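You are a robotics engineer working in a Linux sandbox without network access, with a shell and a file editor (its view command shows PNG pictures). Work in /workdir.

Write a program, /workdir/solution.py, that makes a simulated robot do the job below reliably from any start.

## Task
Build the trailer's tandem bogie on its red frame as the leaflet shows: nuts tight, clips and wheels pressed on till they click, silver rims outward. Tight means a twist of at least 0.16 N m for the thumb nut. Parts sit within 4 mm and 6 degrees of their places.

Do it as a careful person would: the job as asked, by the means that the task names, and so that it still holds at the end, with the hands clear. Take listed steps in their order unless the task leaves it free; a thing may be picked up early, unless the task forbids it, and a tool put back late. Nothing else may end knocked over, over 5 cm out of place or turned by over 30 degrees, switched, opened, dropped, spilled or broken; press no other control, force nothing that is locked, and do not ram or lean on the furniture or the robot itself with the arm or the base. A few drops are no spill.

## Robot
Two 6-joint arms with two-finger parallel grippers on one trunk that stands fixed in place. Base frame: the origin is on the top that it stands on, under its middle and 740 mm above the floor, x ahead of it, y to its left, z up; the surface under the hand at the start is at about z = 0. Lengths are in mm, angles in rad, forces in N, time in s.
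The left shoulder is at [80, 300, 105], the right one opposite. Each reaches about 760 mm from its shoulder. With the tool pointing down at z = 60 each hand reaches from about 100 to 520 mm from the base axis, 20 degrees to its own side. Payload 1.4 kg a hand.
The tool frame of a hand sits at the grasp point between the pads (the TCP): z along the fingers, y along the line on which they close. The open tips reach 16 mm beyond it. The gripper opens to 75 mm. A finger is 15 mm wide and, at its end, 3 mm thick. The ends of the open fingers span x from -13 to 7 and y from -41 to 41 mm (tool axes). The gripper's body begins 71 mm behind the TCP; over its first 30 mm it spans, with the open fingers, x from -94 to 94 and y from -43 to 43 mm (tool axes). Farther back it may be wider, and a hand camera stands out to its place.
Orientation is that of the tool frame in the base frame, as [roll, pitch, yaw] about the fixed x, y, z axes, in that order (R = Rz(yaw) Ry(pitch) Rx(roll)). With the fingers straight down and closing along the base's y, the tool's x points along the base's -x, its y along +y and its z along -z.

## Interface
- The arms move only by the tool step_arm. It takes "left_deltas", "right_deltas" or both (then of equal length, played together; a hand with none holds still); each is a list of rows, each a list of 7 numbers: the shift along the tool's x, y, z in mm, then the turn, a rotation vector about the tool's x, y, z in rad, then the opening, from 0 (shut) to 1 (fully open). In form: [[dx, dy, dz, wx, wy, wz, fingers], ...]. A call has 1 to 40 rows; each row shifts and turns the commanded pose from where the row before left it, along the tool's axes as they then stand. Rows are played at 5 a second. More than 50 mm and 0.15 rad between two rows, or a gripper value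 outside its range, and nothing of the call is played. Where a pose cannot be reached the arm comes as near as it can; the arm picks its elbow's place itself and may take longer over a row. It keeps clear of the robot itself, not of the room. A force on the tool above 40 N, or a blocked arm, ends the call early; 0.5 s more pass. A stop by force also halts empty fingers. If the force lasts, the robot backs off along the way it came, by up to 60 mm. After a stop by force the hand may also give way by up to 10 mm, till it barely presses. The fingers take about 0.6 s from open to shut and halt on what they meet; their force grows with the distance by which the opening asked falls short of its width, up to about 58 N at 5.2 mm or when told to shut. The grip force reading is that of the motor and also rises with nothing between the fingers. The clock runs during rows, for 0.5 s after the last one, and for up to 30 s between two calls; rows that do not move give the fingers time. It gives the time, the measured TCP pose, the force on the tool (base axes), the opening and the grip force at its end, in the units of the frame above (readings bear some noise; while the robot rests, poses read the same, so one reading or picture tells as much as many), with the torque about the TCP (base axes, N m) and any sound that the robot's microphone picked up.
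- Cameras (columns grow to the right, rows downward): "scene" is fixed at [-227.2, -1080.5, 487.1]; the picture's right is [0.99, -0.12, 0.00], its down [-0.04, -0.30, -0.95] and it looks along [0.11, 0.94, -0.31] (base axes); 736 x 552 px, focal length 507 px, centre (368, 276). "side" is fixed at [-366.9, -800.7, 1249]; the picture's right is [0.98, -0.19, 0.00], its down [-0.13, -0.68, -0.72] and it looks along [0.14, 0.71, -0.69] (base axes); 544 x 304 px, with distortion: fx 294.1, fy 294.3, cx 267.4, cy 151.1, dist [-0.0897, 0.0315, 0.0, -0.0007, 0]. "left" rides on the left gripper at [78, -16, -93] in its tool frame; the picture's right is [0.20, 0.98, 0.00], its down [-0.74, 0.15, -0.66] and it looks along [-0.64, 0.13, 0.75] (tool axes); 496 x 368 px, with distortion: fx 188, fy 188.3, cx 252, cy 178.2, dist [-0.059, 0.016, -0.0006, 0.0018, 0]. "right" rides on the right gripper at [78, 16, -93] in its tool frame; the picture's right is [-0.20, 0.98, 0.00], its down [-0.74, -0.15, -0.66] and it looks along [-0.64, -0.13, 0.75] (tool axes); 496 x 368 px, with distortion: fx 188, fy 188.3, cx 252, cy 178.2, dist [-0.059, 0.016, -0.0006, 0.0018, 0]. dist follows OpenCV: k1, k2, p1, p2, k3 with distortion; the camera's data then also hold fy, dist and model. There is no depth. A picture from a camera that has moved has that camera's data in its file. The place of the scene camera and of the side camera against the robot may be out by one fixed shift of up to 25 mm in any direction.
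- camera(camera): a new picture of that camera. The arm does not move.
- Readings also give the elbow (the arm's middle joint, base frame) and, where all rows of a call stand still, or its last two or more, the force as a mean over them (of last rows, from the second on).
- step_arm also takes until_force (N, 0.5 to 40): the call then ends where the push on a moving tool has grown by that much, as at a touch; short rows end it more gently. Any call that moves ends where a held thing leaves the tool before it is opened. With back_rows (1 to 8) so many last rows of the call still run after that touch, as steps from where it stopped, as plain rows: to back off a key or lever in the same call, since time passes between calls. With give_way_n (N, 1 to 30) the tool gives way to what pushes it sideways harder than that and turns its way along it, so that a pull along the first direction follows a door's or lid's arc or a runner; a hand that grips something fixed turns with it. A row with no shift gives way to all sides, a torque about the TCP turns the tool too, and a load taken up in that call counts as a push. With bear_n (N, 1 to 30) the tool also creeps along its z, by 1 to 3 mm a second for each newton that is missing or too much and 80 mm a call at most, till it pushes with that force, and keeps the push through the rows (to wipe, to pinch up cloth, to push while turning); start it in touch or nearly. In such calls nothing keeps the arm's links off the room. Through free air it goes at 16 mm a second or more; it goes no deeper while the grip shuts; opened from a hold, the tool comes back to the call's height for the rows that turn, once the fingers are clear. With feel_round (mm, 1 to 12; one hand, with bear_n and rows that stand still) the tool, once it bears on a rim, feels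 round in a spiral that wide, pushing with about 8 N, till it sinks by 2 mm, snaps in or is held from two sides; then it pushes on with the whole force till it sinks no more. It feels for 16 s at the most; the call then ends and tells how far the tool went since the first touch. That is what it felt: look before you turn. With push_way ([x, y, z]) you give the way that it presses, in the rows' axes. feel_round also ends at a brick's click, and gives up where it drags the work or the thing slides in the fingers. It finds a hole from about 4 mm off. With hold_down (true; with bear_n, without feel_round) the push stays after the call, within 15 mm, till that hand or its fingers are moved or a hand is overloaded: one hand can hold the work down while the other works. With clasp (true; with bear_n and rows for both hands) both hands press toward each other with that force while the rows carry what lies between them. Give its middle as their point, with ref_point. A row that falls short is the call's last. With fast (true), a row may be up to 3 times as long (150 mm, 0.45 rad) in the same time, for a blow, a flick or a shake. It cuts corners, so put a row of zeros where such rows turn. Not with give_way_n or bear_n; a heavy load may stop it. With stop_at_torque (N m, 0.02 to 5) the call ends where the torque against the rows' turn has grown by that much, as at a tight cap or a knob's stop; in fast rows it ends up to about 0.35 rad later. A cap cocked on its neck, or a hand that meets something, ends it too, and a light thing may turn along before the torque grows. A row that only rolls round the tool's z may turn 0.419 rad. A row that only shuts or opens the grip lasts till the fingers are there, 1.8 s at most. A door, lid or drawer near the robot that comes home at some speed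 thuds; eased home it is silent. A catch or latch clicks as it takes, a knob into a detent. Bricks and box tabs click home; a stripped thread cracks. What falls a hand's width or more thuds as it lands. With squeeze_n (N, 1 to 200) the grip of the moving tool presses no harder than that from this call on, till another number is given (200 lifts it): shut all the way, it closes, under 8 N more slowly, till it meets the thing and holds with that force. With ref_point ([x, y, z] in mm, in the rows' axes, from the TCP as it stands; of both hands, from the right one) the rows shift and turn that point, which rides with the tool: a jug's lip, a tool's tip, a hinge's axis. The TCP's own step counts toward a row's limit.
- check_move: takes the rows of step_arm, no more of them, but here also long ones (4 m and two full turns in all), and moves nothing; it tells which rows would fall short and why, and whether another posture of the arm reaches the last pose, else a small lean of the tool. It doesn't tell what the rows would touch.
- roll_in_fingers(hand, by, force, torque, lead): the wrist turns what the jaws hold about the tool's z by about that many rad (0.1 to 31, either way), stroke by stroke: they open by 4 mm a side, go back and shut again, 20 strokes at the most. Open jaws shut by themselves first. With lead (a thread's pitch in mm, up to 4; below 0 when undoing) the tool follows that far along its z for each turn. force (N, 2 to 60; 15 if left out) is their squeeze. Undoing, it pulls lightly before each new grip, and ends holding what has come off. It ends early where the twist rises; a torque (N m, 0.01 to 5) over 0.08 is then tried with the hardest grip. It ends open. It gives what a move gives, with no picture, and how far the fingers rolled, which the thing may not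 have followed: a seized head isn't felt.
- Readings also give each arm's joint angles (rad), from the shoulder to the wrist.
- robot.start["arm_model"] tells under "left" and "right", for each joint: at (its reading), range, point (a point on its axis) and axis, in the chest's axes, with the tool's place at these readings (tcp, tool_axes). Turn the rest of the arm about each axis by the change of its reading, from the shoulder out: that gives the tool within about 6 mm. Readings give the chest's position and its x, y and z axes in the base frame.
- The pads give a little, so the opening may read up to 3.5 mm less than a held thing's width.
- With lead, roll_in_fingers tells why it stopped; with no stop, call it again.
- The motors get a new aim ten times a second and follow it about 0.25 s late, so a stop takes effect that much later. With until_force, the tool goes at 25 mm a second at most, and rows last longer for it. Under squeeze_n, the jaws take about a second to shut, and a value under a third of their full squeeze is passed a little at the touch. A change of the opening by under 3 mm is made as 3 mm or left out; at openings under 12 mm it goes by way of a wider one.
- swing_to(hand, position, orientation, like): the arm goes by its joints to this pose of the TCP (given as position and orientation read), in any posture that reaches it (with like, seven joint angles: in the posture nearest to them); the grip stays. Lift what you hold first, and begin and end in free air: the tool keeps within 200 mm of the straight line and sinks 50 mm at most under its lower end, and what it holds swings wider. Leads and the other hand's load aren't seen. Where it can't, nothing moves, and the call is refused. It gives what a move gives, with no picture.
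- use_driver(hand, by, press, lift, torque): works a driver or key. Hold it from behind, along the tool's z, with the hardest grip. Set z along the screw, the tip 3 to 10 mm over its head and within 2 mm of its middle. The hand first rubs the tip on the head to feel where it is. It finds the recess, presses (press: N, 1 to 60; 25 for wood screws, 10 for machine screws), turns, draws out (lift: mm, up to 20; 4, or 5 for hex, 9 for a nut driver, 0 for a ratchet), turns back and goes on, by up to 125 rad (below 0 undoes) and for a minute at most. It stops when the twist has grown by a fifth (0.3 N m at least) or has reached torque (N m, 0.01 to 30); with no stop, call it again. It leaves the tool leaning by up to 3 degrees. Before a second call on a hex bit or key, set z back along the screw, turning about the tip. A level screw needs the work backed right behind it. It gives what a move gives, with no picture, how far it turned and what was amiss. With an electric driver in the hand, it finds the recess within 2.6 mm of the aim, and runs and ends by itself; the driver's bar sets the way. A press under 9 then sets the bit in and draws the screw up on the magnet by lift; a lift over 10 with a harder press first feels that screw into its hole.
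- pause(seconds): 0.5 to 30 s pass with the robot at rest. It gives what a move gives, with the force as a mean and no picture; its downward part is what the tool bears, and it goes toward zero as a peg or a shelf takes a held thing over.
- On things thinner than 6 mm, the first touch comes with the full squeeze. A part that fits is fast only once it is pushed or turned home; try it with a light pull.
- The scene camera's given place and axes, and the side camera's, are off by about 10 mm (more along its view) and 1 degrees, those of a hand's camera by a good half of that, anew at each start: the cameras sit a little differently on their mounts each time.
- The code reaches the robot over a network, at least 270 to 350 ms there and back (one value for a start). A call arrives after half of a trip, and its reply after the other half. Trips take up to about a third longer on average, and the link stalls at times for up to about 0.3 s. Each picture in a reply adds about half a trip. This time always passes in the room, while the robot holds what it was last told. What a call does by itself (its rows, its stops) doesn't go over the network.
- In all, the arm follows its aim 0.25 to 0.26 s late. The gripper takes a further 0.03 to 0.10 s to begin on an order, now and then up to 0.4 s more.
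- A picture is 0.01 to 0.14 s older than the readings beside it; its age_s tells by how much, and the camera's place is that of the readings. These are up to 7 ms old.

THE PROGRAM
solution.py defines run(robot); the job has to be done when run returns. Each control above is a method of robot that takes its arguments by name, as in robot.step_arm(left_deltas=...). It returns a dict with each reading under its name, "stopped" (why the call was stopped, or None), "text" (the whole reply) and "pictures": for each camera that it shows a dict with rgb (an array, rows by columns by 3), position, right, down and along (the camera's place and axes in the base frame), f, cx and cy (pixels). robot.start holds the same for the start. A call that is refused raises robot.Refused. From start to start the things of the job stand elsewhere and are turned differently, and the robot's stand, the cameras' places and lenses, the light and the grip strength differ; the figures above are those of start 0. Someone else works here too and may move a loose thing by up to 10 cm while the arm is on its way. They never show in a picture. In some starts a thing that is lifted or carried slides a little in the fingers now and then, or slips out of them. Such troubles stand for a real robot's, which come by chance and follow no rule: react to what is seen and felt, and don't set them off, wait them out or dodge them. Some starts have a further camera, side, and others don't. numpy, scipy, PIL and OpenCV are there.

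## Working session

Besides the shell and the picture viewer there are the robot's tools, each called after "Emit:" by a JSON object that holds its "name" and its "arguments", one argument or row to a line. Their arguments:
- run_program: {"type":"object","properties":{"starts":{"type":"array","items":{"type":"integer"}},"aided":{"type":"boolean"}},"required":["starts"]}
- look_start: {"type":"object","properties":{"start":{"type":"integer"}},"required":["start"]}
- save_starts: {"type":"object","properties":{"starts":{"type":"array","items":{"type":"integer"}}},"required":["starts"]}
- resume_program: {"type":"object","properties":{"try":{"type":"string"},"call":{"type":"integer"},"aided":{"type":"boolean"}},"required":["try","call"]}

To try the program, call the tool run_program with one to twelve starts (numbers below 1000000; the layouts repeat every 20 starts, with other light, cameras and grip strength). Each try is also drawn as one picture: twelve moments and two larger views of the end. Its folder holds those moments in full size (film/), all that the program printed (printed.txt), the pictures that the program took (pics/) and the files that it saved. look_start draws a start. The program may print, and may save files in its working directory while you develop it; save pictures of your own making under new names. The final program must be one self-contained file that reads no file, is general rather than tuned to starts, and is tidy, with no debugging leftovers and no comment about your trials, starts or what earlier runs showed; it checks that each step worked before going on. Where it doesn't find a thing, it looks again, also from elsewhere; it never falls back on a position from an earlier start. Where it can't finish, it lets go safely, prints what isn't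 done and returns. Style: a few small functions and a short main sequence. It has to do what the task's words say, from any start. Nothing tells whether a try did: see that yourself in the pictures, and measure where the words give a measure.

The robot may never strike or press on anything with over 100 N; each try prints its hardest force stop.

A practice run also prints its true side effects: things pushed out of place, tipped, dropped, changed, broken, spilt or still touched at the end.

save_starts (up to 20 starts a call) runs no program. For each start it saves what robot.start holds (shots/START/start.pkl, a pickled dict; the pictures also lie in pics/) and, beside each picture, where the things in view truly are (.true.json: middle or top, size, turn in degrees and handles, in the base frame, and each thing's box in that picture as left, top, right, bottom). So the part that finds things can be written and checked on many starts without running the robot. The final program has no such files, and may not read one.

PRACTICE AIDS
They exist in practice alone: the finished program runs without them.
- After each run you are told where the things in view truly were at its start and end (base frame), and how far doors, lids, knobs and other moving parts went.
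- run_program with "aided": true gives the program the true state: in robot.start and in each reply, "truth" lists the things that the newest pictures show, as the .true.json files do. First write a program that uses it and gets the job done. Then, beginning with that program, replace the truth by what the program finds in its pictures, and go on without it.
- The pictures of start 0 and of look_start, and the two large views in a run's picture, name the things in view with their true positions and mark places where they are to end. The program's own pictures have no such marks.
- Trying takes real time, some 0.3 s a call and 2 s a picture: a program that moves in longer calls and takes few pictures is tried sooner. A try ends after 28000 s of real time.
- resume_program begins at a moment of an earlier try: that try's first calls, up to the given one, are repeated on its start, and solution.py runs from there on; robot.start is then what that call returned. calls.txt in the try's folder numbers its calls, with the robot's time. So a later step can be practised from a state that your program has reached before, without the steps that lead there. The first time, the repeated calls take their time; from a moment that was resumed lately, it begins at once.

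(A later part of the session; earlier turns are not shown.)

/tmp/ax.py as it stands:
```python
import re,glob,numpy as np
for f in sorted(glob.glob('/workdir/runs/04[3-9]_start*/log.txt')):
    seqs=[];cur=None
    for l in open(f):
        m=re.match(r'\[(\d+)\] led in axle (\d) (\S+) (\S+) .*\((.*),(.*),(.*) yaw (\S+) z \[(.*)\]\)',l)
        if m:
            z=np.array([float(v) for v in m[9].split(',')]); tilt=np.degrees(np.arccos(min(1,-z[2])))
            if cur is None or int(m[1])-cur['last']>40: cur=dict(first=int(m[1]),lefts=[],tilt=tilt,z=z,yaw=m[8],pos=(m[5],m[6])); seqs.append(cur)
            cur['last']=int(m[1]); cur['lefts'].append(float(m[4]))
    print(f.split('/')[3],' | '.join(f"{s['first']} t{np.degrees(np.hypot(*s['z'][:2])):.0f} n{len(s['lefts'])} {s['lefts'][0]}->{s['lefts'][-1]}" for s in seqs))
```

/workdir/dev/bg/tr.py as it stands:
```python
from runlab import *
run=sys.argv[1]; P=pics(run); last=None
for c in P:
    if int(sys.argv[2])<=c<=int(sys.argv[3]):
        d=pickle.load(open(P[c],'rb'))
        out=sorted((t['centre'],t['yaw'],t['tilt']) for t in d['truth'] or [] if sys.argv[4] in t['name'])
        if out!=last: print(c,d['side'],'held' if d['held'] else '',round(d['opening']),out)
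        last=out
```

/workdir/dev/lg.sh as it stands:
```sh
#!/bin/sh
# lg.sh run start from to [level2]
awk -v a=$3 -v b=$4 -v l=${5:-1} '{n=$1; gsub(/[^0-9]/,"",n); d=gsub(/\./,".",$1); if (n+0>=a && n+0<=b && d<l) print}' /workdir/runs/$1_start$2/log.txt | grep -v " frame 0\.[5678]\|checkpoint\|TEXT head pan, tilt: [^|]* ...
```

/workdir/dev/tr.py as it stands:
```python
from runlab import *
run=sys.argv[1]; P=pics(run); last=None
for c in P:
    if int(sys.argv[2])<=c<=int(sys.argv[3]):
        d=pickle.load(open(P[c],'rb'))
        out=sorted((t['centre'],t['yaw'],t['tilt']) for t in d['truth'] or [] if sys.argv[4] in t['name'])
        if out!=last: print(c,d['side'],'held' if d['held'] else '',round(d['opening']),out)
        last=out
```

Emit:
{"name": "run_program", "arguments": {
  "starts": [91,79,97,88,82,94,65,63,70,75],
  "aided": true
}}

```text
start 91: the program ran to its end; ended at 3068 s after 1596 calls; force stops 1, the hardest at 40 N; side effects: none; picture: runs/048_start91/film.png
truly, at the start (base frame, mm): bogie frame middle [462.0, 13.0, 35.0], turned -176.0 degrees; leaf spring middle [507.0, 404.0, 11.0], turned -149.0 degrees; clamp washer middle [488.0, 319.0, 14.0], turned 158.0 degrees; leaf spring middle [410.0, 313.0, 7.0], turned 28.0 degrees; axle middle [251.0, -30.0, 16.0], turned 59.0 degrees; axle middle [571.0, -269.0, 16.0], turned -81.0 degrees; thumb nut middle [349.0, 389.0, 6.0], turned -108.0 degrees; thumb nut middle [356.0, 212.0, 6.0], turned 12.0 degrees; trailer wheel middle [235.0, 216.0, 50.0], turned -90.0 degrees; trailer wheel middle [209.0, -157.0, 50.0], turned -102.0 degrees; trailer wheel middle [236.0, 158.0, 50.0], turned -90.0 degrees; trailer wheel middle [198.0, -213.0, 50.0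], turned -102.0 degrees; axle clip middle [301.0, 496.0, 7.0], turned -175.0 degrees; axle clip middle [367.0, 143.0, 7.0], turned 167.0 degrees; axle clip middle [627.0, 355.0, 7.0], turned -51.0 degrees; peg board middle [480.0, 245.0, 8.0], turned -90.0 degrees
truly, at the end (base frame, mm): bogie frame middle [426.0, 12.0, 35.0], turned -177.0 degrees; leaf spring middle [392.0, 10.0, 51.0], turned -177.0 degrees; leaf spring middle [460.0, 15.0, 51.0], turned -177.0 degrees; axle middle [427.0, -40.0, 57.0], turned -176.0 degrees; axle middle [421.0, 64.0, 57.0], turned -176.0 degrees; thumb nut middle [392.0, 10.0, 65.0], turned -140.0 degrees; thumb nut middle [459.0, 14.0, 65.0], turned 38.0 degrees; trailer wheel middle [493.0, 69.0, 57.0], turned 94.0 degrees; trailer wheel middle [355.0, -44.0, 57.0], turned 94.0 degrees; trailer wheel middle [349.0, 60.0, 57.0], turned 94.0 degrees; trailer wheel middle [499.0, -36.0, 57.0], turned 94.0 degrees; axle clip middle [389.0, 62.0, 60.0], turned -177.0 degrees; axle clip middle [463.0, -37.0, 60.0], turned -177.0 degrees; axle clip middle [457.0, 66.0, 60.0], turned -177.0 degrees; axle clip middle [394.0, -42.0, 60.0], turned -177.0 degrees; model toolbox middle [285.0, -438.0, 16.0], turned -90.0 degrees
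The bogie is built.
cpu 277 calls 1596 troubles 5

start 79: the program ran to its end; ended at 2293 s after 1220 calls; force stops 0; side effects: none; picture: runs/048_start79/film.png
truly, at the start (base frame, mm): bogie frame middle [370.0, -77.0, 35.0], turned -89.0 degrees; leaf spring middle [349.0, 424.0, 11.0], turned -25.0 degrees; clamp washer middle [472.0, 85.0, 14.0], turned -45.0 degrees; leaf spring middle [526.0, 244.0, 13.0], turned -66.0 degrees; clamp washer middle [225.0, 32.0, 4.0], turned -92.0 degrees; axle middle [354.0, -195.0, 16.0], turned 33.0 degrees; axle middle [133.0, -176.0, 16.0], turned 117.0 degrees; thumb nut middle [394.0, 14.0, 6.0], turned -164.0 degrees; trailer wheel middle [219.0, 184.0, 50.0], turned -122.0 degrees; trailer wheel middle [353.0, -289.0, 50.0], turned -107.0 degrees; trailer wheel middle [188.0, 135.0, 50.0], turned -122.0 degrees; trailer wheel middle [336.0, -344.0, 50.0], turned -107.0 degrees; axle clip middle [391.0, 90.0, 7.0], turned -89.0 degrees; axle clip middle [571.0, 140.0, 7.0], turned -106.0 degrees; axle clip middle [440.0, 35.0, 7.0], turned -28.0 degrees; axle clip middle [317.0, 148.0, 7.0], turned 25.0 degrees
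truly, at the end (base frame, mm): bogie frame middle [370.0, -77.0, 35.0], turned -89.0 degrees; leaf spring middle [369.0, -43.0, 51.0], turned -89.0 degrees; leaf spring middle [370.0, -111.0, 51.0], turned -89.0 degrees; axle middle [421.0, -78.0, 57.0], turned 91.0 degrees; axle middle [317.0, -79.0, 57.0], turned 91.0 degrees; thumb nut middle [369.0, -43.0, 65.0], turned -130.0 degrees; thumb nut middle [370.0, -111.0, 65.0], turned -154.0 degrees; trailer wheel middle [316.0, -7.0, 57.0], turned -179.0 degrees; trailer wheel middle [422.0, -150.0, 57.0], turned -180.0 degrees; trailer wheel middle [420.0, -6.0, 57.0], turned -179.0 degrees; trailer wheel middle [318.0, -151.0, 57.0], turned 179.0 degrees; axle clip middle [317.0, -44.0, 60.0], turned -89.0 degrees; axle clip middle [422.0, -110.0, 60.0], turned -89.0 degrees; axle clip middle [421.0, -42.0, 60.0], turned 91.0 degrees; yellow plug middle [100.0, 572.0, 6.0], turned -90.0 degrees; blue plug middle [190.0, 572.0, 6.0], turned -90.0 degrees
The bogie is built.
cpu 219 calls 1220 troubles 3

start 97: the program ran to its end; ended at 2229 s after 1192 calls; force stops 0; side effects: none; picture: runs/048_start97/film.png
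truly, at the start (base frame, mm): bogie frame middle [387.0, -25.0, 35.0], turned 96.0 degrees; leaf spring middle [316.0, 372.0, 11.0], turned -88.0 degrees; clamp washer middle [586.0, 411.0, 4.0], turned -152.0 degrees; leaf spring middle [378.0, 443.0, 11.0], turned -116.0 degrees; axle middle [339.0, -357.0, 16.0], turned -6.0 degrees; axle middle [371.0, -133.0, 16.0], turned -171.0 degrees; thumb nut middle [402.0, 155.0, 6.0], turned 96.0 degrees; thumb nut middle [505.0, 201.0, 16.0], turned -15.0 degrees; trailer wheel middle [302.0, 234.0, 50.0], turned -83.0 degrees; trailer wheel middle [242.0, -181.0, 50.0], turned -101.0 degrees; trailer wheel middle [309.0, 176.0, 50.0], turned -83.0 degrees; trailer wheel middle [231.0, -238.0, 50.0], turned -101.0 degrees; axle clip middle [526.0, 108.0, 7.0], turned 2.0 degrees; axle clip middle [297.0, 318.0, 7.0], turned 101.0 degrees; axle clip middle [582.0, 341.0, 7.0], turned -15.0 degrees; spring rest middle [430.0, 350.0, 12.0], turned -90.0 degrees
truly, at the end (base frame, mm): bogie frame middle [387.0, -24.0, 35.0], turned 96.0 degrees; leaf spring middle [384.0, 10.0, 51.0], turned -84.0 degrees; clamp washer middle [391.0, -58.0, 56.0], turned 147.0 degrees; leaf spring middle [390.0, -58.0, 51.0], turned -84.0 degrees; clamp washer middle [384.0, 9.0, 56.0], turned 144.0 degrees; axle middle [439.0, -21.0, 57.0], turned 95.0 degrees; axle middle [335.0, -31.0, 57.0], turned -85.0 degrees; thumb nut middle [391.0, -58.0, 65.0], turned 107.0 degrees; thumb nut middle [384.0, 9.0, 65.0], turned -66.0 degrees; trailer wheel middle [432.0, 51.0, 57.0], turned 5.0 degrees; trailer wheel middle [445.0, -92.0, 57.0], turned -177.0 degrees; trailer wheel middle [328.0, 41.0, 57.0], turned -175.0 degrees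; trailer wheel middle [342.0, -103.0, 57.0], turned 6.0 degrees; axle clip middle [442.0, -53.0, 60.0], turned -84.0 degrees; axle clip middle [338.0, -63.0, 60.0], turned -85.0 degrees; model fire extinguisher middle [290.0, -435.0, 22.0], turned -90.0 degrees
The bogie is built.
cpu 235 calls 1192 troubles 2

start 88: the program ran to its end; ended at 2607 s after 1424 calls; force stops 0; side effects: none; picture: runs/048_start88/film.png
truly, at the start (base frame, mm): bogie frame middle [453.0, -30.0, 35.0], turned -4.0 degrees; leaf spring middle [434.0, 440.0, 11.0], turned 113.0 degrees; leaf spring middle [325.0, 386.0, 11.0], turned -169.0 degrees; axle middle [142.0, -73.0, 16.0], turned 158.0 degrees; axle middle [405.0, -302.0, 23.0], turned -99.0 degrees; thumb nut middle [620.0, 244.0, 6.0], turned -79.0 degrees; thumb nut middle [501.0, 237.0, 16.0], turned -126.0 degrees; trailer wheel middle [321.0, 226.0, 50.0], turned -91.0 degrees; trailer wheel middle [217.0, -251.0, 50.0], turned -57.0 degrees; trailer wheel middle [321.0, 168.0, 50.0], turned -91.0 degrees; trailer wheel middle [248.0, -299.0, 50.0], turned -57.0 degrees; axle clip middle [296.0, 33.0, 7.0], turned -16.0 degrees; axle clip middle [401.0, 226.0, 7.0], turned 93.0 degrees; axle clip middle [421.0, -201.0, 7.0], turned 146.0 degrees; axle clip middle [450.0, 228.0, 17.0], turned 127.0 degrees; axle rest middle [381.0, -298.0, 13.0], turned -99.0 degrees
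truly, at the end (base frame, mm): bogie frame middle [417.0, -30.0, 35.0], turned -4.0 degrees; leaf spring middle [451.0, -32.0, 51.0], turned 176.0 degrees; clamp washer middle [451.0, -34.0, 56.0], turned -52.0 degrees; leaf spring middle [384.0, -28.0, 51.0], turned 176.0 degrees; clamp washer middle [384.0, -27.0, 56.0], turned 17.0 degrees; axle middle [423.0, 22.0, 57.0], turned -5.0 degrees; axle middle [416.0, -82.0, 57.0], turned -4.0 degrees; thumb nut middle [451.0, -33.0, 65.0], turned -124.0 degrees; thumb nut middle [383.0, -28.0, 65.0], turned -150.0 degrees; trailer wheel middle [495.0, 16.0, 57.0], turned 85.0 degrees; trailer wheel middle [344.0, -77.0, 57.0], turned 86.0 degrees; trailer wheel middle [351.0, 27.0, 57.0], turned 85.0 degrees; trailer wheel middle [487.0, -87.0, 57.0], turned 86.0 degrees; axle clip middle [456.0, 19.0, 60.0], turned -4.0 degrees; axle clip middle [447.0, -84.0, 60.0], turned -4.0 degrees; axle clip middle [380.0, -79.0, 60.0], turned 176.0 degrees
The bogie is built.
cpu 229 calls 1424 troubles 3

start 82: the program ran to its end; ended at 2409 s after 1281 calls; force stops 0; side effects: none; picture: runs/048_start82/film.png
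truly, at the start (base frame, mm): bogie frame middle [191.0, -101.0, 35.0], turned 16.0 degrees; leaf spring middle [228.0, 308.0, 11.0], turned -19.0 degrees; clamp washer middle [318.0, 317.0, 4.0], turned 103.0 degrees; leaf spring middle [548.0, 223.0, 11.0], turned 125.0 degrees; clamp washer middle [358.0, 182.0, 4.0], turned -116.0 degrees; axle middle [362.0, -305.0, 23.0], turned -100.0 degrees; axle middle [357.0, -108.0, 16.0], turned 78.0 degrees; thumb nut middle [420.0, -134.0, 6.0], turned 89.0 degrees; thumb nut middle [286.0, 69.0, 6.0], turned 108.0 degrees; trailer wheel middle [173.0, 142.0, 50.0], turned -64.0 degrees; trailer wheel middle [238.0, -292.0, 50.0], turned -115.0 degrees; trailer wheel middle [198.0, 90.0, 50.0], turned -64.0 degrees; trailer wheel middle [214.0, -345.0, 50.0], turned -115.0 degrees; axle clip middle [420.0, 19.0, 7.0], turned -99.0 degrees; axle clip middle [465.0, 264.0, 7.0], turned -171.0 degrees; axle clip middle [374.0, 89.0, 7.0], turned -29.0 degrees
truly, at the end (base frame, mm): bogie frame middle [191.0, -101.0, 35.0], turned 16.0 degrees; leaf spring middle [224.0, -92.0, 51.0], turned -164.0 degrees; clamp washer middle [223.0, -92.0, 56.0], turned 63.0 degrees; leaf spring middle [158.0, -110.0, 51.0], turned -165.0 degrees; clamp washer middle [158.0, -110.0, 56.0], turned 143.0 degrees; axle middle [178.0, -50.0, 57.0], turned 16.0 degrees; axle middle [206.0, -151.0, 57.0], turned 15.0 degrees; thumb nut middle [224.0, -92.0, 65.0], turned -55.0 degrees; thumb nut middle [158.0, -111.0, 65.0], turned 92.0 degrees; trailer wheel middle [109.0, -69.0, 57.0], turned 106.0 degrees; trailer wheel middle [248.0, -30.0, 57.0], turned 106.0 degrees; trailer wheel middle [137.0, -170.0, 57.0], turned 105.0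 degrees; trailer wheel middle [276.0, -132.0, 57.0], turned -79.0 degrees; axle clip middle [144.0, -60.0, 60.0], turned -163.0 degrees; axle clip middle [210.0, -42.0, 60.0], turned 16.0 degrees; axle clip middle [172.0, -160.0, 60.0], turned -164.0 degrees
The bogie is built.
cpu 221 calls 1281 troubles 6

start 94: the program ran to its end; ended at 2267 s after 1168 calls; force stops 0; side effects: none; picture: runs/048_start94/film.png
truly, at the start (base frame, mm): bogie frame middle [198.0, -22.0, 35.0], turned 178.0 degrees; leaf spring middle [324.0, 462.0, 11.0], turned 177.0 degrees; clamp washer middle [425.0, 161.0, 8.0], turned -85.0 degrees; leaf spring middle [506.0, 360.0, 13.0], turned 82.0 degrees; axle middle [348.0, 2.0, 16.0], turned -85.0 degrees; axle middle [393.0, -308.0, 16.0], turned -36.0 degrees; thumb nut middle [321.0, 180.0, 6.0], turned 71.0 degrees; trailer wheel middle [256.0, 312.0, 50.0], turned -117.0 degrees; trailer wheel middle [345.0, -151.0, 50.0], turned -74.0 degrees; trailer wheel middle [230.0, 260.0, 50.0], turned -117.0 degrees; trailer wheel middle [361.0, -206.0, 50.0], turned -74.0 degrees; axle clip middle [465.0, 482.0, 7.0], turned -89.0 degrees; axle clip middle [352.0, 294.0, 7.0], turned -39.0 degrees; axle clip middle [489.0, 275.0, 17.0], turned 88.0 degrees; axle clip middle [572.0, 330.0, 7.0], turned 41.0 degrees; spring rest middle [422.0, 397.0, 12.0], turned -86.0 degrees
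truly, at the end (base frame, mm): bogie frame middle [198.0, -22.0, 35.0], turned 179.0 degrees; leaf spring middle [164.0, -21.0, 51.0], turned -2.0 degrees; clamp washer middle [232.0, -23.0, 56.0], turned -179.0 degrees; leaf spring middle [232.0, -23.0, 51.0], turned -2.0 degrees; axle middle [202.0, 31.0, 57.0], turned -2.0 degrees; axle middle [198.0, -74.0, 57.0], turned -2.0 degrees; thumb nut middle [232.0, -23.0, 65.0], turned -100.0 degrees; thumb nut middle [164.0, -21.0, 65.0], turned -117.0 degrees; trailer wheel middle [130.0, 33.0, 57.0], turned 88.0 degrees; trailer wheel middle [270.0, -76.0, 57.0], turned -92.0 degrees; trailer wheel middle [274.0, 28.0, 57.0], turned 88.0 degrees; trailer wheel middle [126.0, -72.0, 57.0], turned 88.0 degrees; axle clip middle [231.0, -75.0, 60.0], turned 178.0 degrees; axle clip middle [234.0, 29.0, 60.0], turned 179.0 degrees; axle clip middle [166.0, 31.0, 60.0], turned -2.0 degrees; axle clip middle [163.0, -73.0, 60.0], turned -5.0 degrees
The bogie is built.
cpu 215 calls 1168 troubles 1

start 65: the program ran to its end; ended at 2400 s after 1281 calls; force stops 0; side effects: none; picture: runs/048_start65/film.png
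truly, at the start (base frame, mm): bogie frame middle [401.0, 66.0, 35.0], turned -82.0 degrees; leaf spring middle [404.0, 571.0, 11.0], turned -178.0 degrees; leaf spring middle [253.0, 555.0, 7.0], turned 174.0 degrees; clamp washer middle [519.0, 197.0, 4.0], turned -149.0 degrees; axle middle [508.0, -227.0, 16.0], turned -174.0 degrees; axle middle [308.0, -56.0, 16.0], turned 170.0 degrees; thumb nut middle [425.0, 180.0, 6.0], turned 129.0 degrees; trailer wheel middle [318.0, 289.0, 50.0], turned -95.0 degrees; trailer wheel middle [278.0, -145.0, 50.0], turned -121.0 degrees; trailer wheel middle [313.0, 231.0, 50.0], turned -95.0 degrees; trailer wheel middle [249.0, -195.0, 50.0], turned -121.0 degrees; axle clip middle [367.0, 422.0, 7.0], turned -153.0 degrees; axle clip middle [406.0, 257.0, 7.0], turned 47.0 degrees; peg board middle [480.0, 295.0, 8.0], turned -90.0 degrees; wheel cradle middle [315.0, 260.0, 11.0], turned -95.0 degrees; model fire extinguisher middle [290.0, -335.0, 22.0], turned -90.0 degrees
truly, at the end (base frame, mm): bogie frame middle [401.0, 66.0, 35.0], turned -82.0 degrees; leaf spring middle [396.0, 100.0, 51.0], turned 98.0 degrees; clamp washer middle [405.0, 33.0, 56.0], turned -138.0 degrees; leaf spring middle [405.0, 33.0, 51.0], turned 97.0 degrees; clamp washer middle [396.0, 101.0, 56.0], turned 47.0 degrees; axle middle [452.0, 75.0, 57.0], turned -82.0 degrees; axle middle [349.0, 61.0, 57.0], turned 98.0 degrees; thumb nut middle [396.0, 100.0, 65.0], turned 143.0 degrees; thumb nut middle [406.0, 33.0, 65.0], turned -141.0 degrees; trailer wheel middle [339.0, 133.0, 57.0], turned 8.0 degrees; trailer wheel middle [358.0, -10.0, 57.0], turned 8.0 degrees; trailer wheel middle [442.0, 146.0, 57.0], turned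 8.0 degrees; trailer wheel middle [462.0, 3.0, 57.0], turned 8.0 degrees; axle clip middle [353.0, 26.0, 60.0], turned 97.0 degrees; axle clip middle [456.0, 39.0, 60.0], turned -84.0 degrees; tail lamp middle [292.0, -450.0, 20.0], turned -90.0 degrees
The bogie is built.
cpu 238 calls 1281 troubles 6

start 63: the program ran to its end; ended at 2630 s after 1516 calls; force stops 0; side effects: none; picture: runs/048_start63/film.png
truly, at the start (base frame, mm): bogie frame middle [362.0, -78.0, 35.0], turned -87.0 degrees; leaf spring middle [528.0, 354.0, 11.0], turned 107.0 degrees; clamp washer middle [474.0, 18.0, 4.0], turned -28.0 degrees; leaf spring middle [392.0, 384.0, 11.0], turned 127.0 degrees; clamp washer middle [523.0, -15.0, 4.0], turned 42.0 degrees; axle middle [553.0, -423.0, 16.0], turned 46.0 degrees; axle middle [370.0, -215.0, 16.0], turned 3.0 degrees; thumb nut middle [178.0, 190.0, 6.0], turned -55.0 degrees; thumb nut middle [231.0, 183.0, 6.0], turned -34.0 degrees; trailer wheel middle [366.0, 183.0, 50.0], turned -95.0 degrees; trailer wheel middle [230.0, -287.0, 50.0], turned -79.0 degrees; trailer wheel middle [361.0, 125.0, 50.0], turned -95.0 degrees; trailer wheel middle [240.0, -344.0, 50.0], turned -79.0 degrees; axle clip middle [271.0, 30.0, 7.0], turned -120.0 degrees; axle clip middle [424.0, 18.0, 7.0], turned -177.0 degrees; axle clip middle [559.0, 281.0, 7.0], turned -99.0 degrees
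truly, at the end (base frame, mm): bogie frame middle [362.0, -79.0, 35.0], turned -88.0 degrees; leaf spring middle [360.0, -45.0, 51.0], turned 93.0 degrees; leaf spring middle [364.0, -112.0, 51.0], turned 92.0 degrees; clamp washer middle [364.0, -112.0, 56.0], turned -97.0 degrees; axle middle [310.0, -83.0, 57.0], turned 92.0 degrees; axle middle [414.0, -78.0, 57.0], turned 93.0 degrees; thumb nut middle [363.0, -112.0, 65.0], turned 109.0 degrees; thumb nut middle [360.0, -45.0, 65.0], turned -70.0 degrees; trailer wheel middle [410.0, -6.0, 57.0], turned 3.0 degrees; trailer wheel middle [313.0, -155.0, 57.0], turned -178.0 degrees; trailer wheel middle [307.0, -11.0, 57.0], turned -178.0 degrees; trailer wheel middle [417.0, -150.0, 57.0], turned -178.0 degrees; axle clip middle [308.0, -47.0, 60.0], turned -89.0 degrees; axle clip middle [412.0, -42.0, 60.0], turned 91.0 degrees; axle clip middle [416.0, -110.0, 60.0], turned -88.0 degrees; model fire extinguisher middle [290.0, -485.0, 22.0], turned -90.0 degrees
The bogie is built.
cpu 230 calls 1516 troubles 1

start 70: the program ran to its end; ended at 2778 s after 1488 calls; force stops 0; side effects: none; picture: runs/048_start70/film.png
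truly, at the start (base frame, mm): bogie frame middle [370.0, -70.0, 35.0], turned -90.0 degrees; leaf spring middle [320.0, 358.0, 7.0], turned -69.0 degrees; clamp washer middle [484.0, -214.0, 4.0], turned 31.0 degrees; leaf spring middle [270.0, 255.0, 15.0], turned 90.0 degrees; clamp washer middle [365.0, 70.0, 4.0], turned 159.0 degrees; axle middle [450.0, -401.0, 16.0], turned -144.0 degrees; axle middle [620.0, -345.0, 16.0], turned -103.0 degrees; thumb nut middle [305.0, -153.0, 6.0], turned 87.0 degrees; thumb nut middle [520.0, 279.0, 6.0], turned 114.0 degrees; trailer wheel middle [223.0, 143.0, 50.0], turned -73.0 degrees; trailer wheel middle [276.0, -256.0, 50.0], turned -65.0 degrees; trailer wheel middle [240.0, 88.0, 50.0], turned -73.0 degrees; trailer wheel middle [300.0, -309.0, 50.0], turned -65.0 degrees; axle clip middle [316.0, 22.0, 7.0], turned -81.0 degrees; axle clip middle [421.0, 330.0, 7.0], turned -165.0 degrees; spring rest middle [347.0, 279.0, 12.0], turned -98.0 degrees
truly, at the end (base frame, mm): bogie frame middle [370.0, -70.0, 35.0], turned -90.0 degrees; leaf spring middle [369.0, -104.0, 51.0], turned 90.0 degrees; clamp washer middle [369.0, -104.0, 56.0], turned 30.0 degrees; leaf spring middle [370.0, -36.0, 51.0], turned 90.0 degrees; clamp washer middle [370.0, -36.0, 56.0], turned 152.0 degrees; axle middle [317.0, -71.0, 57.0], turned -90.0 degrees; axle middle [421.0, -72.0, 57.0], turned 90.0 degrees; thumb nut middle [370.0, -104.0, 65.0], turned 10.0 degrees; thumb nut middle [370.0, -36.0, 65.0], turned 68.0 degrees; trailer wheel middle [317.0, 1.0, 57.0], turned 180.0 degrees; trailer wheel middle [421.0, -144.0, 57.0], turned 0.0 degrees; trailer wheel middle [421.0, 0.0, 57.0], turned 180.0 degrees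; trailer wheel middle [317.0, -143.0, 57.0], turned 180.0 degrees; axle clip middle [421.0, -104.0, 60.0], turned -90.0 degrees; axle clip middle [422.0, -36.0, 60.0], turned -90.0 degrees; axle clip middle [318.0, -36.0, 60.0], turned 90.0 degrees
The bogie is built.
cpu 246 calls 1488 troubles 7

start 75: the program ran to its end; ended at 2461 s after 1358 calls; force stops 0; side effects: none; picture: runs/048_start75/film.png
truly, at the start (base frame, mm): bogie frame middle [346.0, -66.0, 35.0], turned 93.0 degrees; leaf spring middle [261.0, 243.0, 11.0], turned -9.0 degrees; leaf spring middle [488.0, 281.0, 11.0], turned -125.0 degrees; clamp washer middle [331.0, -271.0, 4.0], turned 168.0 degrees; axle middle [385.0, -388.0, 23.0], turned -81.0 degrees; axle middle [432.0, -380.0, 23.0], turned -81.0 degrees; thumb nut middle [275.0, 369.0, 6.0], turned 34.0 degrees; thumb nut middle [472.0, 25.0, 12.0], turned -93.0 degrees; trailer wheel middle [211.0, 114.0, 50.0], turned -67.0 degrees; trailer wheel middle [276.0, -371.0, 50.0], turned -71.0 degrees; trailer wheel middle [233.0, 60.0, 50.0], turned -67.0 degrees; trailer wheel middle [294.0, -426.0, 50.0], turned -71.0 degrees; axle clip middle [340.0, 104.0, 7.0], turned -5.0 degrees; axle clip middle [405.0, 160.0, 17.0], turned -5.0 degrees; axle clip middle [368.0, -159.0, 7.0], turned 160.0 degrees; spring rest middle [408.0, 246.0, 12.0], turned -95.0 degrees
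truly, at the end (base frame, mm): bogie frame middle [346.0, -66.0, 35.0], turned 93.0 degrees; leaf spring middle [348.0, -100.0, 51.0], turned 93.0 degrees; clamp washer middle [345.0, -33.0, 56.0], turned -57.0 degrees; leaf spring middle [344.0, -32.0, 51.0], turned -87.0 degrees; clamp washer middle [348.0, -100.0, 56.0], turned 128.0 degrees; axle middle [294.0, -71.0, 57.0], turned 93.0 degrees; axle middle [398.0, -65.0, 57.0], turned 93.0 degrees; thumb nut middle [345.0, -32.0, 65.0], turned -38.0 degrees; thumb nut middle [348.0, -100.0, 65.0], turned 167.0 degrees; trailer wheel middle [291.0, 1.0, 57.0], turned -177.0 degrees; trailer wheel middle [298.0, -143.0, 57.0], turned 8.0 degrees; trailer wheel middle [394.0, 7.0, 57.0], turned 3.0 degrees; trailer wheel middle [402.0, -137.0, 57.0], turned -177.0 degrees; axle clip middle [296.0, -102.0, 60.0], turned 94.0 degrees; axle clip middle [400.0, -98.0, 60.0], turned -87.0 degrees; model fire extinguisher middle [240.0, -535.0, 22.0], turned -90.0 degrees
The bogie is built.
cpu 241 calls 1358 troubles 4
```

```bash
cd /workdir/dev; for s in 91 79 97 88 82 94 65 63 70 75; do echo -n "$s: "; grep "TROUBLE\|CRASH\|POPPED" ../runs/048_start$s/log.txt|sed 's/TROUBLE //'|cut -c1-70|tr '\n' ';'; echo; done; python /tmp/ax.py | grep ^048; grep -h "stuck" ../runs/048_start*/log.txt | head -20; grep -h " wake " ../runs/048_start*/log.txt | awk -F'[][]' '{print $4}' | awk '{d=sqrt($1*$1+$2*$2+$3*$3); printf "%.0f ",d}'; ls ../runs/048_start91 | grep -v "^[vs][0-9]*.pkl"
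```

```text
91: [183] the fingers met something;[196] the fingers met something;[243] stopped in row 1 (right hand): the force on the tool passed its ;[266] the fingers met something;[903] stopped in row 9 (left hand): the held thing left the tool; the ;
79: [529] the axle isn't where it was;[557] the grip on the axle is wrong;[1191] the frame may have moved;
97: [554] the axle has moved;[596] the axle isn't where it was;
88: [178] stopped in row 4 (left hand): the held thing left the tool; the ;[202] the fingers met something;[1281] a pose is out of reach;
82: [737] the clip isn't where it was;[1118] the arm fell short;[1196] the arm fell short;[1198] no room to put the wheel on;[1199] no room to put the wheel on;[1200] no room to put the wheel on;
94: [688] the clip isn't where it was;
65: [608] stopped in row 6 (left hand): the held thing left the tool; the ;[875] the arm fell short;[891] the arm fell short;[906] the arm fell short;[919] the arm fell short;[934] the arm fell short;
63: [841] the axle doesn't go on;
70: [139] the leaf spring has moved;[146] the leaf spring isn't where it was;[189] the frame may have moved;[803] stopped in row 6 (right hand): the held thing left the tool; the;[841] the frame may have moved;[980] the clip isn't fast;[1380] the frame may have moved;
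75: [700] the clip isn't fast;[763] the clip isn't fast;[1101] the fingers met something;[1200] stopped in row 8 (left hand): the held thing left the tool; the;
[564] stuck 7.2
[585] stuck 7.0
[605] stuck 6.6
[632] stuck 6.9
[652] stuck 6.8
[672] stuck 6.9
[691] stuck 7.2
[711] stuck 6.5
[739] stuck 7.6
[763] stuck 7.1
[783] stuck 7.3
[802] stuck 7.5
[830] stuck 13.5
[891] stuck 6.1
[856] stuck 10.4
[951] stuck 10.0
0 1 1 1 3 2 1 4 2 3 2 3 2 1 0 2 1 1 3 3 2 1 3 1 2 1 1 3 1 0 2 1 1 2 4 2 2 0 2 1 1 1 2 2 1 0 1 1 2 4 2 2 2 1 3 2 2 2 3 1 0 2 2 2 3 3 1 1 2 4 2 1 1 1 1 2 0 0 2 1 2 2 2 2 2 2 3 2 2 2 2 1 2 0 0 3 1 1 2 1 2 2 2 1 1 2 1 3 0 2 2 4 1 5 2 2 1 2 3 2 1 3 1 3 1 3 3 3 2 3 0 1 0 2 3 1 2 1 1 1 0 2 3 0 3 0 2 2 2 1 4 1 1 2 5 calls.txt
film
film.png
log.txt
pics
printed.txt
solution.py
```

```bash
cd /workdir; diff -rq src src_048; sed -i 's/04\[3-7\]/04[3-9]/' /tmp/ax.py; python /tmp/ax.py | grep ^048; cat dev/build.py; cat dev/debug.py | sed -n 80,140p
```

```text
048_start63 569 t19 n13 6.5->8.2 | 893 t10 n1 -1.2->-1.2 | 954 t0 n1 -1.6->-1.6
048_start65 659 t10 n2 2.1->0.4
048_start70 747 t1 n1 -0.1->-0.1 | 863 t28 n1 3.1->3.1
048_start75 603 t10 n2 0.5->3.7
048_start79 592 t0 n1 0.9->0.9 | 659 t20 n1 0.6->0.6
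048_start82 629 t0 n2 0.5->1.2
048_start88 824 t10 n2 -0.0->0.2
048_start91 956 t29 n1 1.8->1.8 | 1026 t29 n1 1.1->1.1
048_start94 588 t10 n2 -1.4->-0.4
048_start97 588 t19 n1 1.7->1.7 | 665 t10 n1 0.1->0.1
import glob,sys,re
parts=[open(f).read().strip('\n') for f in sorted(glob.glob('/workdir/src/*.py'))]
txt='\n\n\n'.join(parts)+'\n'
clean=''.join(l for l in txt.splitlines(True) if not l.rstrip().endswith('#D'))
dbg=open('/workdir/dev/debug.py').read()
open('/workdir/dev/sol.py','w').write(txt+dbg)
if 'final' in sys.argv: open('/workdir/solution.py','w').write(clean)
if 'dev' in sys.argv: open('/workdir/solution.py','w').write(txt+dbg)
    Saver(open(f"s{CALLS[0]}.pkl", "wb")).dump(bench)
    if CONFIG.get("until") == kind.name or CALLS[0] - CONFIG.get("call", 0) > CONFIG.get("calls", 1e9): raise KeyboardInterrupt


plain_run = run if "run" in globals() else None


def run(robot):
    global Bench
    LOGFILE[0] = open("log.txt", "w")
    robot = Counting(robot)
    try:
        if CONFIG.get("try"):
            CALLS[0] = CONFIG["call"]
            bench = load_state(f"/workdir/runs/{CONFIG['try']}/s{CONFIG['call']}.pkl", robot)
            Bench.__new__ = lambda cls, robot: bench
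            Bench.__init__ = lambda self, robot: None
        plain_run(robot)
    except KeyboardInterrupt:
        pass
    except Exception:
        log(traceback.format_exc()); print(traceback.format_exc()[-600:])
    print("cpu", round(time.process_time()), "calls", CALLS[0], "troubles", TROUBLES[0])


DROPPED = []
plain_deliver = deliver if "deliver" in globals() else None


def deliver(bench, arm):
    if not (CONFIG.get("flat") and arm.part.kind is WHEEL and len(bench.free_seats(WHEEL)) == 1 and not DROPPED):
        return plain_deliver(bench, arm)
    DROPPED.append(1); part = arm.part; room = bench.room()
    spots = np.array([s for s in free_spots(room.wide, 70) if s[1] * arm.sign > -60 and s[0] > 200][:4])
    yaw, lean = box(np.arange(0, 360, 30) * DEG, (-35 * DEG, 35 * DEG)).T
    poses = (shift(spots + 52 * Z)[:, None] @ turn(Z, yaw) @ turn(X, lean) @ upright(WHEEL, ON_Y)).reshape(-1, 4, 4)
    tools = (poses[:, None] @ WHEEL.symmetries @ inv(arm.held)).reshape(-1, 4, 4)
    c = hand_costs(bench, arm, room, tools, 26, 0)[0] + np.where(tools[:, 2, 2] < -.7, 0, 99) + RNG.uniform(0, 3, len(tools))
    arm.travel(room, tools[c.argmin()]); part.pose = arm.pose @ arm.held; arm.grip(75); arm.command([arm.aim] * 4); log("FORCED DROP", show(part.pose))
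    lose(bench, part)
```

```bash
cd /workdir/dev; W=170 ./lg.sh 048 63 535 600 | grep -v " route\|choose\|cheapest"; python tr.py 048_start63 540 960 axle | cut -c1-120; python runlab.py 048_start63 555:z 565:z 633:z 892:z
```

```text
[536] SEATED thumb nut 0 (0.68, [-0.0, -1.0, 1.0]) (0.43, [0.0, -0.0, 5.0])
[541] inspect axle right (369.8,-225.8,17.3 yaw 92 z [1.0, 0.04, 0.0]) 0.73 [-1.2 -0.6 1.5]
[543] hover axle 0.65 [-0.7 -0.3 -0.6] [-0.4 0.5 0. ] (372.9,-225.7,28.9 yaw -178 z [-0.17, -0.01, -0.98])
[549] gripped -0.3 9.6 [-0.8 0. -0.5]
[556] load 0.63 [1.4 0.3 -1.7] [0.1 -10.3 0. ] 9.6
[564] stuck 7.2
[569] led in axle 0 0 6.5 [0.1 -0.9 6.5] [-0.6, -1.1, 5.6] (417.1,-90.7,67.0 yaw 91 z [-0.0, 0.34, -0.94])
[585] stuck 7.0
[590] led in axle 0 2j 6.7 [0.9 -0.3 6.7] [2.1, -1.0, 6.6] (417.1,-90.7,67.0 yaw 91 z [-0.0, 0.34, -0.94])
541 right  75 [([271.0, 30.0, 7.0], -120.0, 0), ([370.0, -215.0, 16.0], 3.0, 0), ([424.0, 18.0, 7.0], -177.0, 0), ([552.
556 right held 10 [([271.0, 30.0, 7.0], -120.0, 0), ([415.0, -74.0, 77.0], -88.0, 0), ([424.0, 18.0, 7.0], -177.0, 0), (
565 right held 9 [([271.0, 30.0, 7.0], -120.0, 0), ([416.0, -76.0, 64.0], -88.0, 10), ([424.0, 18.0, 7.0], -177.0, 0), (
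586 right held 9 [([271.0, 30.0, 7.0], -120.0, 0), ([415.0, -76.0, 64.0], -88.0, 10), ([424.0, 18.0, 7.0], -177.0, 0), (
606 right held 9 [([271.0, 30.0, 7.0], -120.0, 0), ([415.0, -75.0, 64.0], -88.0, 10), ([424.0, 18.0, 7.0], -177.0, 0), (
623 right held 9 [([271.0, 30.0, 7.0], -120.0, 0), ([414.0, -76.0, 76.0], -88.0, 9), ([424.0, 18.0, 7.0], -177.0, 0), ([
633 right held 9 [([271.0, 30.0, 7.0], -120.0, 0), ([415.0, -75.0, 63.0], -88.0, 9), ([424.0, 18.0, 7.0], -177.0, 0), ([
653 right held 9 [([271.0, 30.0, 7.0], -120.0, 0), ([414.0, -75.0, 63.0], -86.0, 8), ([424.0, 18.0, 7.0], -177.0, 0), ([
673 right held 9 [([271.0, 30.0, 7.0], -120.0, 0), ([416.0, -75.0, 63.0], -90.0, 9), ([424.0, 18.0, 7.0], -177.0, 0), ([
692 right held 9 [([271.0, 30.0, 7.0], -120.0, 0), ([413.0, -75.0, 63.0], -86.0, 9), ([424.0, 18.0, 7.0], -177.0, 0), ([
712 right held 9 [([271.0, 30.0, 7.0], -120.0, 0), ([414.0, -75.0, 63.0], -86.0, 8), ([424.0, 18.0, 7.0], -177.0, 0), ([
729 right held 9 [([271.0, 30.0, 7.0], -120.0, 0), ([414.0, -75.0, 76.0], -88.0, 8), ([424.0, 18.0, 7.0], -177.0, 0), ([
740 right held 9 [([271.0, 30.0, 7.0], -120.0, 0), ([415.0, -75.0, 64.0], -88.0, 9), ([424.0, 18.0, 7.0], -177.0, 0), ([
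764 right held 9 [([271.0, 30.0, 7.0], -120.0, 0), ([416.0, -75.0, 63.0], -90.0, 9), ([424.0, 18.0, 7.0], -177.0, 0), ([
803 right held 9 [([271.0, 30.0, 7.0], -120.0, 0), ([413.0, -75.0, 63.0], -84.0, 9), ([424.0, 18.0, 7.0], -177.0, 0), ([
831 right held 9 [([271.0, 30.0, 7.0], -120.0, 0), ([417.0, -75.0, 69.0], -91.0, 8), ([424.0, 18.0, 7.0], -177.0, 0), ([
846 right held 9 [([168.0, 33.0, 33.0], -29.0, 8), ([271.0, 30.0, 7.0], -120.0, 0), ([424.0, 18.0, 7.0], -177.0, 0), ([5
859 right  75 [([162.0, 33.0, 16.0], -29.0, 5), ([271.0, 30.0, 7.0], -120.0, 0), ([424.0, 18.0, 7.0], -177.0, 0), ([552.
877 right held 10 [([271.0, 30.0, 7.0], -120.0, 0), ([412.0, -75.0, 77.0], 92.0, 1), ([424.0, 18.0, 7.0], -177.0, 0), ([
880 right held 10 [([271.0, 30.0, 7.0], -120.0, 0), ([415.0, -77.0, 81.0], 92.0, 1), ([424.0, 18.0, 7.0], -177.0, 0), ([
892 right held 10 [([271.0, 30.0, 7.0], -120.0, 0), ([414.0, -78.0, 65.0], 92.0, 1), ([424.0, 18.0, 7.0], -177.0, 0), ([
897 right  24 [([271.0, 30.0, 7.0], -120.0, 0), ([414.0, -78.0, 57.0], 92.0, 0), ([424.0, 18.0, 7.0], -177.0, 0), ([552.
914 right held 10 [([165.0, 34.0, 39.0], 90.0, 0), ([271.0, 30.0, 7.0], -120.0, 0), ([414.0, -78.0, 57.0], 92.0, 0), ([4
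926 right  75 [([160.0, 34.0, 16.0], 90.0, 16), ([271.0, 30.0, 7.0], -120.0, 0), ([414.0, -78.0, 57.0], 92.0, 0), ([424.
947 right held 10 [([271.0, 30.0, 7.0], -120.0, 0), ([309.0, -81.0, 78.0], 92.0, 1), ([414.0, -78.0, 57.0], 92.0, 0), ([
958 right  24 [([271.0, 30.0, 7.0], -120.0, 0), ([310.0, -83.0, 57.0], 92.0, 0), ([414.0, -78.0, 57.0], 92.0, 0), ([424.
```

View /workdir/dev/v.png

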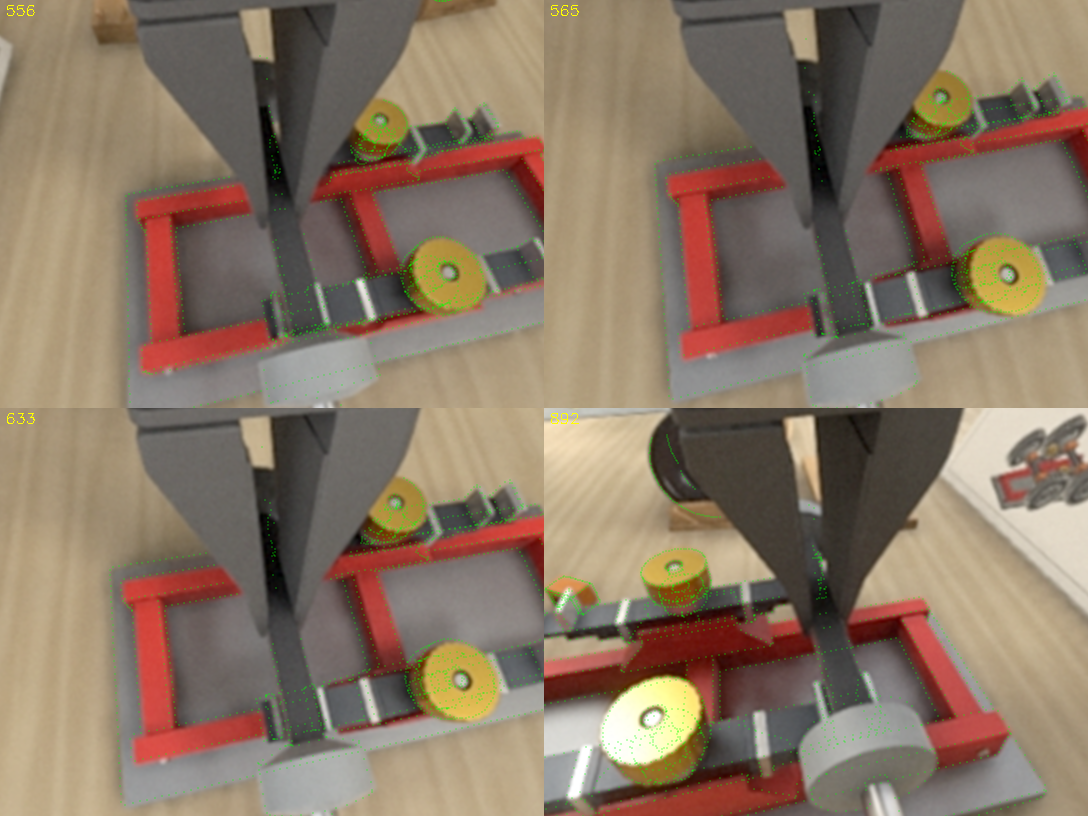

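```bash
cd /workdir; cat src/c_vision.py | sed -n 95,221p
```

```text
    out = []
    for sight in SIGHTS:
        across = unit(np.cross(sight, [.6, .8, 0]))
        axes = np.array([across, np.cross(sight, across), sight])
        order = np.argsort(points @ sight)
        ij = (points[order] @ axes[:2].T / cell + size / 2).astype(int)
        front = np.full((size, size), -1, np.float32)
        front[ij[:, 0], ij[:, 1]] = order
        body = cv2.morphologyEx((front >= 0).astype(np.uint8), cv2.MORPH_CLOSE, np.ones((2, 2))) | (front >= 0)
        front[paints[front.astype(int)] == ANY] = -1
        near = cv2.dilate(front, np.ones((7, 7)))
        inner, outer = front[front >= 0].astype(int), np.argwhere((near >= 0) & (body == 0))
        inner = inner[np.argsort(paints[inner], kind="stable")]
        weight = np.cumsum(np.bincount(paints[inner])[paints[inner]] ** -.45)
        inner = inner[np.searchsorted(weight, (np.arange(INNER) + .5) / INNER * weight[-1])]
        outer = outer[np.linspace(0, len(outer) - 1, OUTER).astype(int)]
        beside = near[outer[:, 0], outer[:, 1]].astype(int)
        around = np.c_[(outer + .5 - size / 2) * cell, points[beside] @ sight] @ axes
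        both = np.r_[inner, beside]
        out.append(np.c_[np.r_[points[inner], around], paints[both], 2 * normals[both] * (normals[both] @ sight)[:, None] - sight])
    out = np.array(out, np.float32)
    return out[..., :3].copy(), out[..., 3].astype(np.int32), out[..., 4:]


def likeness(shape, poses, views):
    """For each pose, the sum over the views of how well the paints fit: 1 for a perfect one.

    A mirror shows its paint only where it reflects what is overhead; elsewhere it looks like the table."""
    total = 0
    for view, (member, offset) in itertools.product(views, shape.members):
        points, paints, glints = templates(member)
        M = (inv(view.pose) @ poses @ offset).astype(np.float32)
        sight = (place(inv(M)) @ SIGHTS.T).argmax(-1)
        fits = view.maps.ravel()[paints[sight] * view.clear.size + view.cells(apply(M, points[sight]))]
        shows, lacks = WITHIN, 1 - WITHIN
        if member.mirror:
            shows = WITHIN * ramp((glints[sight] @ (poses @ offset)[:, 2, :3, None])[..., 0], GL0, GL1)
            lacks = (1 - shows) * (paints[sight] == LIGHT)
        weights = shows / (shows.sum(-1, keepdims=True) + 1) - lacks / lacks.sum(-1, keepdims=True)
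        total = total + (fits * weights).sum(-1) / 200 * member.grain
    return total / sum(member.grain for member, _ in shape.members)


def climb(shape, T, views, spread, rounds=7, count=120):
    """The pose near T with the best likeness, by a cloud of poses that draws together."""
    mean, root = np.zeros(6), np.diag(spread)
    for _ in range(rounds):
        x = mean + RNG.standard_normal((count, len(root))) @ root
        best = x[np.argsort(-likeness(shape, nudge(T, x), views))[:count // 8]]
        root = np.linalg.qr(np.r_[(best - best.mean(0)) * np.sqrt(.75 / len(best)), root * .5], "r")
        mean = best.mean(0)
    return nudge(T, mean)


def outline(shape, T, view, screens):
    """The shape's visible edge points: place in the camera's frame, pixel, outward normal, weight."""
    M = inv(view.pose) @ T
    eye, e = place(inv(M)), shape.edges
    sight = unit(eye - e[:, :3])
    first, second = (e[:, 6:9] * sight).sum(1), (e[:, 9:12] * sight).sum(1)
    rim = first * second < 0
    crease = ((e[:, 6:9] * e[:, 9:12]).sum(1) < .6) & (np.minimum(first, second) > .1)
    groove = (e[:, 12] == GROOVE) & (first > .3) & (length(eye - e[:, :3]) < 150)
    keep = (rim | crease | groove) & view.clear.ravel()[view.cells(apply(M, e[:, :3]))]
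    for other, pose in [(shape, T), *screens]:
        A = inv(pose)
        keep[keep] = ~other.hides(place(A @ view.pose), apply(A @ T, e[keep, :3]), .15 if pose is T else -.5)
    e = e[keep]
    points = apply(M, e[:, :3])
    uv = view.pixels(points)
    along, out = (view.pixels(points + d @ M[:3, :3].T * .01) - uv for d in (e[:, 3:6], e[:, 6:9] + e[:, 9:12]))
    normal = unit(along[:, ::-1] * [-1, 1])
    normal *= np.where((normal * out).sum(1) < 0, -1, 1)[:, None]
    return points, uv, normal, np.minimum(length(along) * 100, 3), e[:, 12].astype(int), rim[keep]


def edge_offsets(view, uv, normal, paint, rim, reach):
    """How far along its normal the likeliest edge in the picture lies from each point, and how clear it is."""
    s = np.arange(-reach - 1.5, reach + 1.6, .5)
    at = uv[:, None] + s[:, None] * normal[:, None]
    side = (normal[:, ::-1] * [-.7, .7])[:, None]
    image = view.rgb.astype(np.float32)
    colour = sample(image, at) + sample(image, at + side) + sample(image, at - side)
    slope = length(colour[:, 3:] - colour[:, :-3]) / 4.5
    dip = gaussian_filter1d(colour[:, 1:-2] + colour[:, 2:-1], 1.6, axis=1, order=2).sum(-1).clip(0)
    slope = np.where((paint == GROOVE)[:, None], dip / 2, slope)
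    s = (s[4:-1] + s[1:-4]) / 2
    before, here, after = slope[:, :-2], slope[:, 1:-1], slope[:, 2:]
    merit = np.sqrt(here) * (here > before) * (here >= after) * np.exp(-(s / reach) ** 2)
    u, v = np.moveaxis((at + .5).astype(int), -1, 0)
    fits = view.maps[paint.clip(0, ANY - 1)[:, None], v.clip(0, view.SIZE[1] - 1), u.clip(0, view.SIZE[0] - 1)]
    within, beyond = fits[:, :-5] / 200 + .5, fits[:, 5:] / 200 + .5
    merit *= np.where((paint >= ANY)[:, None], 1, (.3 + within) * np.where(rim[:, None], 1.4 - beyond, 1))
    pick = np.arange(len(uv)), merit.argmax(1)
    a, b, c = before[pick], here[pick], after[pick]
    return s[pick[1]] + .25 * (a - c) / np.minimum(a - 2 * b + c, -1e-6), ramp(b, 2, 10) * (merit[pick] > 0)


def edge_terms(shape, T, view, reach, screens=()):
    """The normal equations for a nudge of T towards the picture's edges; edge length found, and expected."""
    points, uv, normal, weight, paint, rim = outline(shape, T, view, screens)
    if len(uv) < 6:
        return np.zeros((6, 6)), np.zeros(6), 0, 0
    offset, clearness = edge_offsets(view, uv, normal, paint, rim, reach)
    pull = np.c_[normal, -(normal * points[:, :2]).sum(1) / points[:, 2]] * view.f / points[:, 2:] @ view.pose[:3, :3].T
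    J = np.c_[pull, np.cross(apply(view.pose, points) - place(T), pull)]
    w = weight * clearness / (1 + (4 * offset / reach) ** 2) ** 2
    return J.T @ (J * w[:, None]), J.T @ (w * offset), weight @ (clearness * np.exp(-(offset / 1.2) ** 2)), weight.sum()


def refine(sightings, T, doubt, expected=None, reaches=(5, 4, 3, 2, 2), screens=()):
    """Fits a pose to the edges in (shape, view) pairs, loosely held at the expected pose by its six doubts.

    Returns the pose, the share of the edges that was found, and what the pictures alone tell of the pose."""
    expected = T if expected is None else expected
    for reach in reaches:
        H, g, found, total = map(sum, zip(*[edge_terms(shape, T, view, reach, screens) for shape, view in sightings]))
        back = difference(expected, T)
        hold = 1 / (np.square(doubt) + back ** 2 / 4)
        T = nudge(T, np.linalg.solve(H + np.diag(hold), g + hold * back))
    return T, found / max(total, 10), H


def best_fit(sightings, starts, doubt, expected, screens=(), toll=.02):
    """The best fit from several starts, and its share; straying from the expected pose costs a toll."""
    fits = [refine(sightings, T, doubt, expected, (4, 3, 2, 2, 2), screens)[:2] for T in starts]
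    return max(fits, key=lambda fit: fit[1] - toll * length(difference(fit[0], expected) / doubts(1, 5)))
```

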